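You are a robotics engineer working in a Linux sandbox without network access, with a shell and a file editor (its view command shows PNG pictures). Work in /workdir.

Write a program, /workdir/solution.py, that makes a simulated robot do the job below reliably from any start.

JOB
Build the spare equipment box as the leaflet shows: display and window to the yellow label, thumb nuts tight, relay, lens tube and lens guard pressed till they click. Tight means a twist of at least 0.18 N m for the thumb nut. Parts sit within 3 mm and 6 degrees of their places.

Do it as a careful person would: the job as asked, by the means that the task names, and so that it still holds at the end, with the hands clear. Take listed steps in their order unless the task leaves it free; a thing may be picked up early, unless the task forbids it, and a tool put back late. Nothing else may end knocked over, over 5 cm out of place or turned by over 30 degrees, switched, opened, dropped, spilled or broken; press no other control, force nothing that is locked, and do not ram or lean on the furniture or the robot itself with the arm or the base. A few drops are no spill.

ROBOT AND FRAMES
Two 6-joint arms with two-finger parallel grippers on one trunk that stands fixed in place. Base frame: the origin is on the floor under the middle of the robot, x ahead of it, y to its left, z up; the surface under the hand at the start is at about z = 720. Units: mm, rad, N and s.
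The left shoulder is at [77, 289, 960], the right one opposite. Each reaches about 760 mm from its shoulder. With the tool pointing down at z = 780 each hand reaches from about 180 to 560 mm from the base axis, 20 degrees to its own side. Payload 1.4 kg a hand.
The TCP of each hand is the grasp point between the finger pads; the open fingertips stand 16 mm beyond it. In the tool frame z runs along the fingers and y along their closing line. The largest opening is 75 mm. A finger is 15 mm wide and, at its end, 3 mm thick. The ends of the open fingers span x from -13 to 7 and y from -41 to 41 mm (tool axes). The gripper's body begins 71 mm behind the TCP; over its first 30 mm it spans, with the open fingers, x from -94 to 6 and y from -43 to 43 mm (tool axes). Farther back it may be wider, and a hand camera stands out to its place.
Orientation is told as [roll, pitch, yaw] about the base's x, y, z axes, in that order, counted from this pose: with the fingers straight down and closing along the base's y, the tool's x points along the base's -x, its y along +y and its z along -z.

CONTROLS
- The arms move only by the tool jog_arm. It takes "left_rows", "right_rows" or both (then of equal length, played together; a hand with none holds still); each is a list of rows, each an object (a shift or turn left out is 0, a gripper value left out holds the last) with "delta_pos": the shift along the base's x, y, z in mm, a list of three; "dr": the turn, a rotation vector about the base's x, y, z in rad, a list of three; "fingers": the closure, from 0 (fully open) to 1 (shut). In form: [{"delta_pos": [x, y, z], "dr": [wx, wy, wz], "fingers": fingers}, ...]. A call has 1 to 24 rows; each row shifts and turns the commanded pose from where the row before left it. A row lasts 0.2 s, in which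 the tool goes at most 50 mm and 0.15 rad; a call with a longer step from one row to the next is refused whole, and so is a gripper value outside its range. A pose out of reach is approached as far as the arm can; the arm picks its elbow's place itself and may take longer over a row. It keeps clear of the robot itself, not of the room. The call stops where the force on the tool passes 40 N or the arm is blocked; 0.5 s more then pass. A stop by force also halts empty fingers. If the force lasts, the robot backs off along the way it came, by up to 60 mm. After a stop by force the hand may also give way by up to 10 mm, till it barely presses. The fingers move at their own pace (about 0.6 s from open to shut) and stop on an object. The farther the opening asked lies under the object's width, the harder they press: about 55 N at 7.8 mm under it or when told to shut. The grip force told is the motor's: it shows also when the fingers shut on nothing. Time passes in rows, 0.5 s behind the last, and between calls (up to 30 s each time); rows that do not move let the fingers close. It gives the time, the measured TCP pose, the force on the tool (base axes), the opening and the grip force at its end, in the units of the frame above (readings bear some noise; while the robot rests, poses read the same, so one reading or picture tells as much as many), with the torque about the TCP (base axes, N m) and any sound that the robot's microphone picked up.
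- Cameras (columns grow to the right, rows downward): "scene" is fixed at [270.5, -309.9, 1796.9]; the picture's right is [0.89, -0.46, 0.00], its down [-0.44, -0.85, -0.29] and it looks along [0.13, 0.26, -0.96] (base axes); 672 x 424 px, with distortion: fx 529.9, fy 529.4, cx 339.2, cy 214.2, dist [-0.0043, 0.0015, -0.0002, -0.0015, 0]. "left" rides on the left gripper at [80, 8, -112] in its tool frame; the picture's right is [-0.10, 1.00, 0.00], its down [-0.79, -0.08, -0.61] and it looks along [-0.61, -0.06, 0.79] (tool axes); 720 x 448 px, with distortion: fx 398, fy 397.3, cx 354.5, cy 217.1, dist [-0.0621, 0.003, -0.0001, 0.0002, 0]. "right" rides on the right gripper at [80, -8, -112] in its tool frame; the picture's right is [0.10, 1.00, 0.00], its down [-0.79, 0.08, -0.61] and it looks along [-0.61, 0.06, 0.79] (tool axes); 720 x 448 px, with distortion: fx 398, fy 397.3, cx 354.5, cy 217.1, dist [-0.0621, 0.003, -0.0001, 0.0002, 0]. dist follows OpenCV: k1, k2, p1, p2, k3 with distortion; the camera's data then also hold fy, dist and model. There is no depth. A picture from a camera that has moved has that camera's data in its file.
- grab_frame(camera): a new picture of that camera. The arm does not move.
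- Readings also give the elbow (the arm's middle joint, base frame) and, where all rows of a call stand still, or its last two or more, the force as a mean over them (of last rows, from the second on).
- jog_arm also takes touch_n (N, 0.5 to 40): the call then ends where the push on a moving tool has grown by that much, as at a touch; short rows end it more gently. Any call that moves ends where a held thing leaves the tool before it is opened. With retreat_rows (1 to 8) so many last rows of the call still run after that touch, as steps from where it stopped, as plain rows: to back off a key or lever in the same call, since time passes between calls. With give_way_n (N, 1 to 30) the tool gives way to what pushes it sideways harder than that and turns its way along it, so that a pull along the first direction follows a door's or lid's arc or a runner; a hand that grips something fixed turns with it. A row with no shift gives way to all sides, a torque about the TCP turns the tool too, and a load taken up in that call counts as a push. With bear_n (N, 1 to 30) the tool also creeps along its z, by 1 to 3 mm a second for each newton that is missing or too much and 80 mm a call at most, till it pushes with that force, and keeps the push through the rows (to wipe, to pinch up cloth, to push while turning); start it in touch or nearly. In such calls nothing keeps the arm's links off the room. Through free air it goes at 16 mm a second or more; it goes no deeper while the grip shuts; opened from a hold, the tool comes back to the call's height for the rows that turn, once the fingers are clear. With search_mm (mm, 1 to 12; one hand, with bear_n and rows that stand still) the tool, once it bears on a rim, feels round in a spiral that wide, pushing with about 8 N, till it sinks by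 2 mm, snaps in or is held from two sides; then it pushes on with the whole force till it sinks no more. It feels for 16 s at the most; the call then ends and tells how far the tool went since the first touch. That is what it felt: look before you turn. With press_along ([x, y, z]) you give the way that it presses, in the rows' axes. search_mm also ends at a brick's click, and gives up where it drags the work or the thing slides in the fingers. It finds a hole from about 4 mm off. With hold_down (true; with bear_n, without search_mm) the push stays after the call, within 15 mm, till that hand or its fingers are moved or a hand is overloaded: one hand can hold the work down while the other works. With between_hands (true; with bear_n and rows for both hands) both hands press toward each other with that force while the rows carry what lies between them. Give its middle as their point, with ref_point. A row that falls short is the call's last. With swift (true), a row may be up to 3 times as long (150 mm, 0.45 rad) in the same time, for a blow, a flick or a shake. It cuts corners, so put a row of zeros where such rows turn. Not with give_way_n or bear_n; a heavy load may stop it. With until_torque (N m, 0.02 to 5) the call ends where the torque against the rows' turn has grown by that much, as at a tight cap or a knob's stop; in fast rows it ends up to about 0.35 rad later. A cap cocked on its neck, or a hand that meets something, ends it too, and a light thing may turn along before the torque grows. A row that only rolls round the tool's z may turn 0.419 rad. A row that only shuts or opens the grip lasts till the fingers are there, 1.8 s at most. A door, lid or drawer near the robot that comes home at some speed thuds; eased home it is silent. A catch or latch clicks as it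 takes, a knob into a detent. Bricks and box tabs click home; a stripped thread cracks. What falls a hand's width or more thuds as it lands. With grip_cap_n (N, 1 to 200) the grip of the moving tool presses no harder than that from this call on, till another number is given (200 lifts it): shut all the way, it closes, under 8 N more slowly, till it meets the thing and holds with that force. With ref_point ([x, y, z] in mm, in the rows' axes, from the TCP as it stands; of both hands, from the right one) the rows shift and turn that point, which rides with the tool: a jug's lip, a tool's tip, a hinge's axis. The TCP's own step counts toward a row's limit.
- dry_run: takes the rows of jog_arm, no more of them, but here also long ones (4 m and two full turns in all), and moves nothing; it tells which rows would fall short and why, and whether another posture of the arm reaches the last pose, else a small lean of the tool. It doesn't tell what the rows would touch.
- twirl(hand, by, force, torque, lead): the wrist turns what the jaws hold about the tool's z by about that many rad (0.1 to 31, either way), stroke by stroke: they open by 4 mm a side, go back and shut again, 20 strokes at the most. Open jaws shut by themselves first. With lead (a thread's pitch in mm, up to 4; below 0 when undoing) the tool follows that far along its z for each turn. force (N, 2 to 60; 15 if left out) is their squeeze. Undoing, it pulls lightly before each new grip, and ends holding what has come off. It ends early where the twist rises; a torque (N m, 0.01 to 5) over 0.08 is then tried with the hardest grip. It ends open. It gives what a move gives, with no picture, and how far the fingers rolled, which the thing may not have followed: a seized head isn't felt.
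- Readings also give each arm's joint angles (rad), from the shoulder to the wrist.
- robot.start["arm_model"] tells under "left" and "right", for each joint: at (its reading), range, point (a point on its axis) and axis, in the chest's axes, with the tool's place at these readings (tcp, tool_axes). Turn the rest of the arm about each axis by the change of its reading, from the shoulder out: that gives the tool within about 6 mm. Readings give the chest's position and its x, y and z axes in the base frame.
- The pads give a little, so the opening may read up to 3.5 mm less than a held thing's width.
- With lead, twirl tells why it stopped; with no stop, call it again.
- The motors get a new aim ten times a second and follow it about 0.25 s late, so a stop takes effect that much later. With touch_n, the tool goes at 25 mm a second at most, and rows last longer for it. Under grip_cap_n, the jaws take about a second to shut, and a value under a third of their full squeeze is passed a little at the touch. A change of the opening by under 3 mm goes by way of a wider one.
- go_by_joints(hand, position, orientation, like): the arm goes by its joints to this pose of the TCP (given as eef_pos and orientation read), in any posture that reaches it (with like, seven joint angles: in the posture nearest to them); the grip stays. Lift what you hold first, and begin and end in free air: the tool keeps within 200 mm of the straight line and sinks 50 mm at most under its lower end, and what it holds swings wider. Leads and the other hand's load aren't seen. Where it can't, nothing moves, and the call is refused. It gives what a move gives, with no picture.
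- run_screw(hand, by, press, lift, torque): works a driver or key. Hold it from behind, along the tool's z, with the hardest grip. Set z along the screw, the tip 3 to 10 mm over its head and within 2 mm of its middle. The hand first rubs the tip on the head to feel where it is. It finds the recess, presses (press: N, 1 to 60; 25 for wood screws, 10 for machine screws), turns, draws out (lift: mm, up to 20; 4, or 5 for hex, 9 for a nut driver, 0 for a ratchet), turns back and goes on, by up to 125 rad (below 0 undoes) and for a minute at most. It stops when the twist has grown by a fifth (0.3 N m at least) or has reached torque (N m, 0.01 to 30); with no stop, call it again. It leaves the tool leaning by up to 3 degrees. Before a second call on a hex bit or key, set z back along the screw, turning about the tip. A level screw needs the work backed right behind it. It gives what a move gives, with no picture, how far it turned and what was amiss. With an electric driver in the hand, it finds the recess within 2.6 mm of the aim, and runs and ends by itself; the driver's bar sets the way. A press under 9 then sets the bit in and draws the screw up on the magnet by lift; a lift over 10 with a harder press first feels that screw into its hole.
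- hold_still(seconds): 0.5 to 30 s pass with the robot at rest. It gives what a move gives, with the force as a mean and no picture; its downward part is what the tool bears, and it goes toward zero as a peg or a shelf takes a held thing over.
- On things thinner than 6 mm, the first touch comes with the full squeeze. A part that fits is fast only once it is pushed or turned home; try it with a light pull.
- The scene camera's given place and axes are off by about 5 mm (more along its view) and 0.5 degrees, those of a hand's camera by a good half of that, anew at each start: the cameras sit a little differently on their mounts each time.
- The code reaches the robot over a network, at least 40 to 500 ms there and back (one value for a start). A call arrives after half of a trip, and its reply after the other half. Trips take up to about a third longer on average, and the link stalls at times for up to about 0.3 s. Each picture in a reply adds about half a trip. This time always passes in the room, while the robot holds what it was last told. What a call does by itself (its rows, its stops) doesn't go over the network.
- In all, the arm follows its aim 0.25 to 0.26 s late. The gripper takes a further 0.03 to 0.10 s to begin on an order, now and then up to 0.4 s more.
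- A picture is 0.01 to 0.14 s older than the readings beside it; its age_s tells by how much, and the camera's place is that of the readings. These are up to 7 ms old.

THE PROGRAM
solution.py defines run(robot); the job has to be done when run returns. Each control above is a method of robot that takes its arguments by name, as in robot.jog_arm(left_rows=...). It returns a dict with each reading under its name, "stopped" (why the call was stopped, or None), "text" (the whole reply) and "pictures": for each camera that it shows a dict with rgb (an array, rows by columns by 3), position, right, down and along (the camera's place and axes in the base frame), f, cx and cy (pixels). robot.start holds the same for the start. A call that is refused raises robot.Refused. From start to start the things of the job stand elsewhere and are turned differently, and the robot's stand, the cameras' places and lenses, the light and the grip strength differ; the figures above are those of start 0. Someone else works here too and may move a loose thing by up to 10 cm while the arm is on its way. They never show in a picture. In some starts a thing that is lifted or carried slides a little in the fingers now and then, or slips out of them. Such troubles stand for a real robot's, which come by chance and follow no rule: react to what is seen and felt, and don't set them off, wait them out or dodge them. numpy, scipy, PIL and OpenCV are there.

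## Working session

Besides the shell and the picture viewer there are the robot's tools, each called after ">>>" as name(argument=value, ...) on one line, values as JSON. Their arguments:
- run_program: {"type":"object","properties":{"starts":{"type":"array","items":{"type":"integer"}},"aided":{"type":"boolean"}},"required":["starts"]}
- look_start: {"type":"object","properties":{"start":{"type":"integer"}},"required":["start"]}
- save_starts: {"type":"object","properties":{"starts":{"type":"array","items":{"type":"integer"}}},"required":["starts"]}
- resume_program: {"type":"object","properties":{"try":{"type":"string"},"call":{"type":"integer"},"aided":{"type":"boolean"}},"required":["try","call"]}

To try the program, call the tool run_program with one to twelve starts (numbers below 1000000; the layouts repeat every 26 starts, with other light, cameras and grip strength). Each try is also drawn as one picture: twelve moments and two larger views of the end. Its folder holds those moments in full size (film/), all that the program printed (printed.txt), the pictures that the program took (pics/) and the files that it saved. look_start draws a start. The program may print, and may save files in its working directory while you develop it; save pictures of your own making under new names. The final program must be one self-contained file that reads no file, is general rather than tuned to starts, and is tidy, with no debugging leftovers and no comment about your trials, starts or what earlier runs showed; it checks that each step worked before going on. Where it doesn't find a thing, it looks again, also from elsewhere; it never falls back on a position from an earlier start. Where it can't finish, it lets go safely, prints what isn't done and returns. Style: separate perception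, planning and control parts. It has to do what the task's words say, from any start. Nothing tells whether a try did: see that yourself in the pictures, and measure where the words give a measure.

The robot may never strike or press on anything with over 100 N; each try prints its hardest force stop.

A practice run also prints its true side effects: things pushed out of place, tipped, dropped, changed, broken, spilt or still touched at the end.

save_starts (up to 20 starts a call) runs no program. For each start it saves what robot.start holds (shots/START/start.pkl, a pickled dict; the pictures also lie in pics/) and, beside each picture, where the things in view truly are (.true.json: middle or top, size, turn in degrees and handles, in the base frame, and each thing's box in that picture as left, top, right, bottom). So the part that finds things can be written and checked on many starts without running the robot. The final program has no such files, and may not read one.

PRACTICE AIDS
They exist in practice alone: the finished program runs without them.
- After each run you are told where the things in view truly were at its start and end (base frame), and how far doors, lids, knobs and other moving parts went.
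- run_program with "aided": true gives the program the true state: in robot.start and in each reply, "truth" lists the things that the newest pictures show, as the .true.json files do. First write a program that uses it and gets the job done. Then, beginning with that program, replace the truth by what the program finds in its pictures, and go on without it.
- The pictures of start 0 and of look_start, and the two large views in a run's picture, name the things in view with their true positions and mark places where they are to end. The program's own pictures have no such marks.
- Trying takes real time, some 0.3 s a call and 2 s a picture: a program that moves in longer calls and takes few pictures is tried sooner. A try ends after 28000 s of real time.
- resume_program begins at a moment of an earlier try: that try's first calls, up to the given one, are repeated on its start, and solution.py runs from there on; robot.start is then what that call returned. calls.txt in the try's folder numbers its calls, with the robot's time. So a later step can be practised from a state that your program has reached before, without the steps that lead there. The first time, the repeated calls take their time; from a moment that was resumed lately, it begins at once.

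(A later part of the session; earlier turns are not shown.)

View /tmp/a.png

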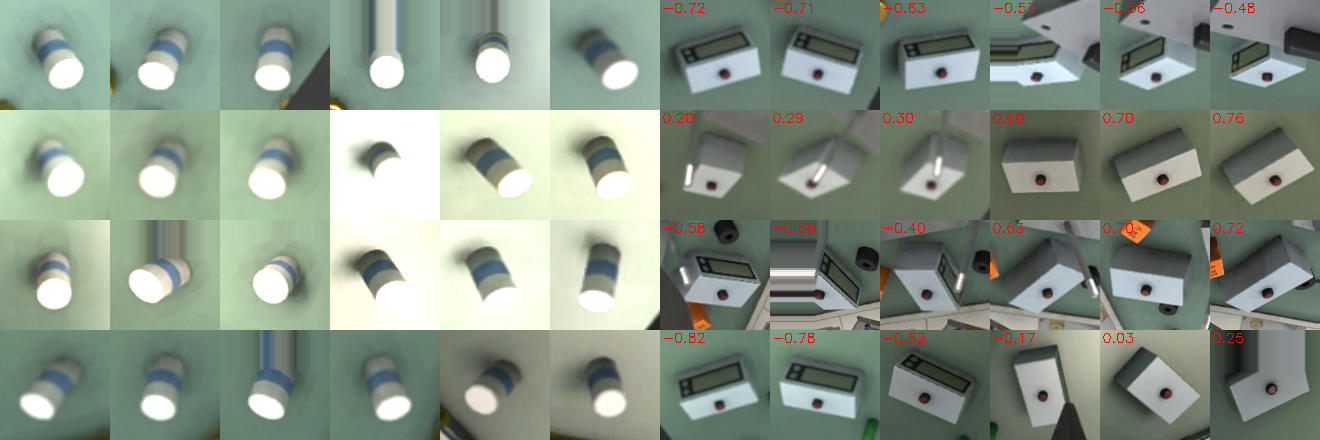

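```bash
cd /workdir; wc -l src/*.py dev/*.py
```

```text
   187 src/a_geometry.py
   147 src/b_shapes.py
    64 src/c_parts.py
    66 src/d_view.py
   199 src/e_fit.py
   205 src/f_belief.py
   205 src/g_detect.py
   123 src/h_survey.py
   168 src/k_room.py
   164 src/l_grips.py
   104 src/m_drag.py
    39 src/n_leaflet.py
   147 src/p_hand.py
   169 src/r_builder.py
   107 src/s_steps.py
    73 dev/base0.py
    26 dev/cheat.py
    77 dev/dims.py
    21 dev/e1.py
    17 dev/e2.py
    43 dev/e3.py
    92 dev/harness.py
    16 dev/k0.py
    19 dev/k1.py
    56 dev/k2.py
    23 dev/k3.py
    10 dev/k4.py
    57 dev/k5.py
    10 dev/k6.py
     9 dev/k7.py
    60 dev/k8.py
    25 dev/kin.py
    38 dev/kin2.py
    14 dev/lay.py
    30 dev/lay2.py
     7 dev/lib.py
     9 dev/m.py
     7 dev/make.py
   130 dev/mock.py
    12 dev/mont.py
    23 dev/s1.py
     6 dev/s2.py
     5 dev/sub.py
    28 dev/survey0.py
    22 dev/t1.py
    15 dev/t10.py
    11 dev/t11.py
     6 dev/t12.py
    10 dev/t13.py
     6 dev/t14.py
    11 dev/t15.py
    10 dev/t16.py
    13 dev/t17.py
     6 dev/t18.py
     8 dev/t19.py
    11 dev/t2.py
    11 dev/t3.py
    14 dev/t4.py
    16 dev/t5.py
    30 dev/t6.py
    20 dev/t7.py
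    12 dev/t8.py
    10 dev/t9.py
    89 dev/util.py
     9 dev/z.py
  3377 total
```

```bash
cd /workdir; cat src/a_geometry.py src/b_shapes.py src/c_parts.py
```

```text
"""Builds the spare equipment box of the leaflet with two arms and their hand cameras.

The file has four parts: geometry (frames, arm and part models), perception (pictures to poses),
planning (grasps, free places, paths) and control (arm moves and the steps of the job).
Units are mm, rad, N and s.
"""
import functools
import itertools
from dataclasses import dataclass

import cv2
import numpy as np
from scipy.optimize import linear_sum_assignment
from scipy.spatial.transform import Rotation

cv2.setNumThreads(1)

# ======================================================================================
# Geometry: frames
# ======================================================================================

TABLE_Z = 720.0
UP = np.array([0.0, 0.0, 1.0])
TOOL_DOWN = np.diag([-1.0, 1.0, -1.0])


def rot_x(a):
    c, s = np.cos(a), np.sin(a)
    return np.array([[1, 0, 0], [0, c, -s], [0, s, c]])


def rot_y(a):
    c, s = np.cos(a), np.sin(a)
    return np.array([[c, 0, s], [0, 1, 0], [-s, 0, c]])


def rot_z(a):
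    c, s = np.cos(a), np.sin(a)
    return np.array([[c, -s, 0], [s, c, 0], [0, 0, 1]])


def rot_of(vector):
    return cv2.Rodrigues(np.asarray(vector, float))[0]


def vector_of(rotation):
    return Rotation.from_matrix(rotation).as_rotvec()


def wrap(angle, period=2 * np.pi):
    return (angle + period / 2) % period - period / 2


def norm(v):
    return float(np.linalg.norm(v))


def unit(v):
    return v / (np.linalg.norm(v, axis=-1, keepdims=True) + 1e-12)


class Pose:
    """A rigid transform. Calling it maps points; @ chains it with another."""

    def __init__(self, p=(0, 0, 0), R=None):
        self.p = np.array(p, float)
        self.R = np.eye(3) if R is None else np.array(R, float)

    def __call__(self, points):
        return np.asarray(points, float) @ self.R.T + self.p

    def __matmul__(self, other):
        return Pose(self(other.p), self.R @ other.R)

    def inv(self):
        return Pose(-self.p @ self.R, self.R.T)

    def shifted(self, by):
        return Pose(self.p + by, self.R)

    def raised(self, by):
        return Pose(self.p + by * UP, self.R)

    def moved(self, twist, centre):
        """Shifted by twist[:3] and turned by twist[3:] about centre, both in the outer frame."""
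        turn = rot_of(twist[3:])
        return Pose(centre + turn @ (self.p - centre) + twist[:3], turn @ self.R)

    @property
    def yaw(self):
        return float(np.arctan2(self.R[1, 0] - self.R[0, 1], self.R[0, 0] + self.R[1, 1]))

    @property
    def lean(self):
        return float(np.arccos(np.clip(self.R[2, 2], -1, 1)))


def upright(x, y, z=TABLE_Z, yaw=0.0):
    return Pose((x, y, z), rot_z(yaw))


def tool_axes(heading, tilt=0.0):
    """Tool axes with the fingers leaning by tilt towards heading and closing level."""
    return rot_z(heading) @ rot_y(-tilt) @ TOOL_DOWN


# ======================================================================================
# Geometry: the arms
# ======================================================================================

SIDES = ("left", "right")
SIGN = {"left": -1.0, "right": 1.0}
ARM_BASE = {"left": np.array([60.0, 300.0, 960.0]), "right": np.array([60.0, -300.0, 960.0])}
SHOULDER, UPPER_ARM, WRIST = 20.0, 264.0, 74.0
FOREARM = np.array([-60.0, 0.0, 245.0])
STRAIGHT_ELBOW = np.arctan2(-FOREARM[0], FOREARM[2])
EASY_ELBOW = STRAIGHT_ELBOW + 0.38
WRIST_TO_TCP = np.array([44.0, 0.0, 166.3])


def arm_points(side, q):
    """The first axis, shoulder, elbow, pitch joint and wrist for six joint angles."""
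    links = np.array([(0, 0, 0), (SHOULDER, 0, 0), UPPER_ARM * rot_y(q[1])[:, 2], rot_y(q[1] + q[2]) @ FOREARM,
                      WRIST * rot_y(q[1] + q[2] + q[3])[:, 2]])
    return ARM_BASE[side] + np.cumsum(links, 0) @ rot_z(q[0]).T


def forward(side, q):
    """The tool's pose for six joint angles (turn, shoulder, elbow, pitch, swing, roll)."""
    R = rot_z(q[0]) @ rot_y(q[1] + q[2] + q[3]) @ rot_x(q[4]) @ rot_z(q[5])
    return Pose(arm_points(side, q)[-1] + R @ WRIST_TO_TCP, R)


def within_limits(q):
    return q[1] < 2.0 and STRAIGHT_ELBOW + 0.14 < q[2] < 2.85 and bool((np.abs(q[3:]) < (1.44, 1.4, 2.0)).all())


def inverse(side, tool):
    """The joint angles for a tool pose, or None if there are none. Their limits are not checked."""
    wrist = tool.p - tool.R @ WRIST_TO_TCP - ARM_BASE[side]
    turn = np.arctan2(wrist[1], wrist[0])
    M = rot_z(-turn) @ tool.R
    swing = -np.arcsin(np.clip(M[1, 2], -1, 1))
    pitch = np.arctan2(M[0, 2], M[2, 2]) % (2 * np.pi)
    roll = np.arctan2(M[1, 0], M[1, 1])
    out = np.hypot(wrist[0], wrist[1]) - SHOULDER - WRIST * np.sin(pitch)
    up = wrist[2] - WRIST * np.cos(pitch)
    span, forearm = np.hypot(out, up), norm(FOREARM)
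    if not 50 < span < UPPER_ARM + forearm:
        return None
    bend = np.arccos((span ** 2 - UPPER_ARM ** 2 - forearm ** 2) / (2 * UPPER_ARM * forearm))
    shoulder = np.arctan2(out, up) - np.arctan2(forearm * np.sin(bend), UPPER_ARM + forearm * np.cos(bend))
    elbow = bend + STRAIGHT_ELBOW
    return np.array([turn, shoulder, elbow, pitch - shoulder - elbow, swing, roll])


def joint_twists(side, q, centre):
    """The tool's twist about centre for each joint's turn: an array 6 x 6, one column a joint."""
    turn, pitch = rot_z(q[0]), rot_z(q[0]) @ rot_y(q[1] + q[2] + q[3])
    points = arm_points(side, q)
    axes = np.array([UP, turn[:, 1], turn[:, 1], turn[:, 1], pitch[:, 0], pitch @ rot_x(q[4])[:, 2]])
    return np.vstack([np.cross(axes, centre - points[[0, 1, 2, 3, 4, 4]]).T, axes.T])


def polar_of(side, point):
    """The direction and the level distance of a point from the arm's first axis."""
    x, y = point[:2] - ARM_BASE[side][:2]
    return float(np.arctan2(y, x)), float(np.hypot(x, y))


def polar_tool(side, bearing, radius, z, tilt=0.0, roll=0.0):
    """A tool pose told from the arm's first axis. Bearing and roll count towards the other arm."""
    bearing, roll = SIGN[side] * bearing, SIGN[side] * roll
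    place = ARM_BASE[side][:2] + radius * np.array([np.cos(bearing), np.sin(bearing)])
    return Pose((*place, z), tool_axes(bearing + roll, tilt))


def joints_of(side, reply):
    j, s = reply[side + "_joint angles"], SIGN[side]
    return np.array([s * j[0], j[1], j[3], j[4], s * (j[5] - np.pi / 2), s * j[6]])


def tool_of(side, reply):
    R = Rotation.from_euler("xyz", reply[side + "_orientation"]).as_matrix() @ TOOL_DOWN
    return Pose(reply[side + "_eef_pos"], R)


# ======================================================================================
# Geometry: shapes and their edges
# ======================================================================================

@dataclass
class Cylinder:
    r: float
    z0: float
    z1: float
    x: float = 0.0
    y: float = 0.0
    rims: str = "top bottom sides"

    def edges(self, eye, step):
        centre = np.array([self.x, self.y, 0.0])
        away = eye[:2] - centre[:2]
        facing = np.arctan2(away[1], away[0])
        half = np.arccos(min(self.r / max(norm(away), 1e-6), 1.0))
        for name, z, seen in (("top", self.z1, eye[2] > self.z1), ("bottom", self.z0, eye[2] < self.z0)):
            if name in self.rims:
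                yield arc(centre + z * UP, self.r, facing, np.pi if seen else half, step)
        if "sides" in self.rims:
            for a in (facing - half, facing + half):
                foot = centre + self.r * np.array([np.cos(a), np.sin(a), 0])
                yield line(foot + self.z0 * UP, foot + self.z1 * UP, step)

    def span(self, start, way):
        """Where the rays start + t * way enter and leave."""
        d = start[:2] - (self.x, self.y)
        a = (way[:, :2] ** 2).sum(1) + 1e-12
        mid = -(way[:, :2] @ d) / a
        square = mid ** 2 - (d @ d - self.r ** 2) / a
        half = np.sqrt(np.maximum(square, 0))
        z = (np.array([self.z0, self.z1]) - start[2]) / (way[:, 2:] + 1e-12)
        return np.maximum(mid - half, z.min(1)), np.minimum(mid + half, z.max(1))

    def distance(self, points):
        out = np.hypot(points[..., 0] - self.x, points[..., 1] - self.y) - self.r
        return signed_length(out, np.maximum(self.z0 - points[..., 2], points[..., 2] - self.z1))

    def corners(self):
        a = np.arange(16) * np.pi / 8
        return np.array([(self.x + self.r * np.cos(b), self.y + self.r * np.sin(b), z) for b in a for z in (self.z0, self.z1)])


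@dataclass
class Box:
    low: tuple
    high: tuple
    rims: str = "top bottom sides"

    def edges(self, eye, step):
        ends = np.array([self.low, self.high], float)
        seen = np.array([eye < ends[0], eye > ends[1]])
        for axis, (i, j) in itertools.product(range(3), itertools.product((0, 1), repeat=2)):
            u, v = [k for k in range(3) if k != axis]
            name = "sides" if axis == 2 else "top" if j else "bottom"
            if name in self.rims and (seen[i, u] or seen[j, v]):
                a, b = ends.copy()
                a[u] = b[u] = ends[i, u]
                a[v] = b[v] = ends[j, v]
                yield line(a, b, step)

    def span(self, start, way):
        t = (np.array([self.low, self.high])[:, None] - start) / (way + 1e-12)
        return t.min(0).max(1), t.max(0).min(1)

    def distance(self, points):
        out = np.maximum(np.array(self.low) - points, points - np.array(self.high))
        return signed_length(out[..., 0], out[..., 1], out[..., 2])

    def corners(self):
        return np.array(list(itertools.product(*zip(self.low, self.high))), float)

    def skin(self, step):
        """Points all over the faces."""
        lines = [np.linspace(a, b, int(np.ceil((b - a) / step)) + 1) for a, b in zip(self.low, self.high)]
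        points = np.stack(np.meshgrid(*lines), -1).reshape(-1, 3)
        return points[self.distance(points) > -1e-6]


@dataclass
class Ring:
    """A circle drawn on a level face; at the height 0, on the underside."""
    r: float
    z: float
    x: float = 0.0
    y: float = 0.0

    def edges(self, eye, step):
        if eye[2] > self.z if self.z else eye[2] < 0:
            yield arc(np.array([self.x, self.y, self.z]), self.r, 0.0, np.pi, step)


def signed_length(*outside):
    return np.sqrt(sum(np.maximum(o, 0) ** 2 for o in outside)) + np.minimum(np.maximum.reduce(outside), 0)


def line(a, b, step):
    n = int(np.clip(norm(b - a) / step, 1, 24))
    return a + np.outer((np.arange(n) + 0.5) / n, b - a), np.tile(unit(b - a), (n, 1))


def arc(centre, r, middle, half, step):
    n = int(np.clip(2 * half * r / step, 4 * half, 32) + 1)
    a = middle + half * ((np.arange(n) + 0.5) * 2 / n - 1)
    c, s, o = np.cos(a), np.sin(a), np.zeros(n)
    return centre + r * np.stack([c, s, o], 1), np.stack([-s, c, o], 1)


def centred_box(length, width, z0, z1, x=0.0, y=0.0, rims="top bottom sides"):
    return Box((x - length / 2, y - width / 2, z0), (x + length / 2, y + width / 2, z1), rims)


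class Shape:
    """Solids, which hide and block things, and marks, which only show as edges."""

    def __init__(self, solids, marks=()):
        self.solids, self.marks = list(solids), list(marks)
        self.hulls = [solid.corners() for solid in self.solids]
        self.corners = np.vstack(self.hulls)
        self.skin = np.vstack([self.corners] + [s.skin(14) for s in self.solids if isinstance(s, Box)])
        self.low, self.high = self.corners.min(0), self.corners.max(0)
        self.radius = float(np.hypot(*self.corners[:, :2].T).max())
        self.middle = (self.low + self.high) / 2
        self.reach = norm(self.high - self.low) / 2
        self.height = float(self.high[2])

    def edges(self, eye, step):
        """Points and directions of the edges that face the eye, and the number of each one's edge."""
        found = [e for part in self.solids + self.marks for e in part.edges(eye, step)]
        return (np.vstack([e[0] for e in found]), np.vstack([e[1] for e in found]),
                np.repeat(np.arange(len(found)), [len(e[0]) for e in found]))

    def hides(self, eye, points, depth=0.7):
        way = points - eye
        length = np.linalg.norm(way, axis=1)
        hidden = np.zeros(len(points), bool)
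        for solid in self.solids:
            enter, leave = solid.span(eye, way)
            hidden |= (np.minimum(leave, 1) - np.maximum(enter, 0)) * length > depth
        return hidden

    def distance(self, points):
        return np.minimum.reduce([s.distance(points) for s in self.solids])


# ======================================================================================
# Geometry: the gripper and the parts
# ======================================================================================

MOUNTS = {side: Pose((80, -8 * SIGN[side], -112), rot_z(-0.1 * SIGN[side]) @ rot_y(-0.658) @ rot_z(np.pi / 2)) for side in SIDES}
FULL_OPENING = 75.0
FINGER_TIP = 16.0
# Sections of a finger along the tool's z: z, its far side in x, its thickness.
FINGER = np.array([[16, -6, 2.2], [8, -13, 3.2], [0, -20, 4.3], [-12, -32, 6.7], [-30, -50, 14.7],
                   [-50, -85, 24], [-66, -94, 24]], float)
FINGER_FRONT = 7.0


def finger_pieces(opening):
    """The corners of the convex pieces that make up both fingers, in the tool's frame."""
    for side, (a, b) in itertools.product((-1, 1), zip(FINGER, FINGER[1:])):
        yield np.array([(x, side * (opening / 2 + y), z) for z, far, thick in (a, b)
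                        for x in (FINGER_FRONT, far) for y in (0, thick)])


STUDS = [(58.0 * i, 40.0 * j) for j in (1, -1) for i in (-1, 1)]
GAUGE_SEAT, RELAY_SEAT, CELL_SEAT, DRIER_SEAT = (0.0, -26.0), (-31.0, 29.3), (3.0, 29.3), (33.0, 29.3)
HOOD_HANDLE_Y = 21.4

SHAPES = {
    "damper": Shape([Cylinder(9.9, 0, 14.7)], [Ring(3.4, 14.7), Ring(3.4, 0)]),
    "sleeve": Shape([Cylinder(6.9, 0, 45.6)], [Ring(3.4, 45.6), Ring(3.4, 0)]),
    "nut": Shape([Cylinder(12.4, 4.5, 13.9), Cylinder(6, 0, 4.5, rims="")], [Ring(3.2, 13.9), Ring(6, 0), Ring(3.2, 0)]),
    "cell": Shape([Cylinder(6.8, 0, 31.1), Cylinder(2.3, 31.1, 32.7, rims="top")]),
    "drier": Shape([Cylinder(8.8, 0, 32.8)]),
    "relay": Shape([centred_box(23.1, 17.3, 0, 30.1)]),
    "tube": Shape([Cylinder(7.8, 0, 23.8)], [Ring(5.0, 23.8), Ring(5.0, 0)]),
    "guard": Shape([Cylinder(12.9, 0, 13.2)], [Ring(4.8, 13.2), Ring(8.3, 0)]),
    "gauge": Shape([centred_box(69.3, 38.7, 0, 35.4), Cylinder(4.7, 35.4, 41.5)]),
    "plate": Shape([centred_box(139.8, 103.8, 0, 4.4, rims="top bottom"),
                    centred_box(77, 46.7, 4.4, 13.4, *GAUGE_SEAT), centred_box(30.7, 24.6, 4.4, 13.1, *RELAY_SEAT),
                    Cylinder(9.8, 4.4, 14.6, *CELL_SEAT), Cylinder(11.7, 4.4, 14.6, *DRIER_SEAT)],
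                   [Ring(3.5, 4.4, x, y) for x, y in STUDS]
                   + [Ring(7.2, 14.6, *CELL_SEAT), Ring(9.2, 14.6, *DRIER_SEAT)]),
    "bracket": Shape([centred_box(199.6, 104.7, 1.5, 19.3, rims="top")]
                     + [Cylinder(2.6, 19.3, 101.6, x, y) for x, y in STUDS]),
    "hood": Shape([centred_box(147.2, 112.3, 0, 49.6, rims="top"), centred_box(43.6, 14.6, 49.6, 66.9, 0, HOOD_HANDLE_Y)],
                  [Ring(3.9, 49.6, x, y) for x, y in STUDS] + [Ring(9.2, 49.6, *GAUGE_SEAT)]),
}


# The ways in which a part can lie when it is not upright: its top towards x or y, or downwards.
TOP_X, TOP_Y, TOP_DOWN = rot_y(np.pi / 2), rot_x(-np.pi / 2), rot_x(np.pi)
LIES = {"damper": [TOP_X], "sleeve": [TOP_X], "cell": [TOP_X], "drier": [TOP_X, TOP_DOWN], "tube": [TOP_X, TOP_DOWN],
        "nut": [TOP_X, TOP_DOWN], "guard": [TOP_X, TOP_DOWN], "relay": [TOP_X, TOP_Y, TOP_DOWN],
        "gauge": [TOP_X, TOP_Y, TOP_Y.T], "plate": [], "hood": [], "bracket": []}


def resting(kind, turn, place):
    """The pose of a part that is turned so and rests with its middle over this place."""
    shape = SHAPES[kind]
    return Pose(place - np.array([*(turn @ shape.middle)[:2], (shape.corners @ turn[2]).min()]), turn)


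def footing(kind, pose):
    """The place under a part's middle, at the height of its lowest point."""
    return np.array([*pose(SHAPES[kind].middle)[:2], pose(SHAPES[kind].corners)[:, 2].min()])
```

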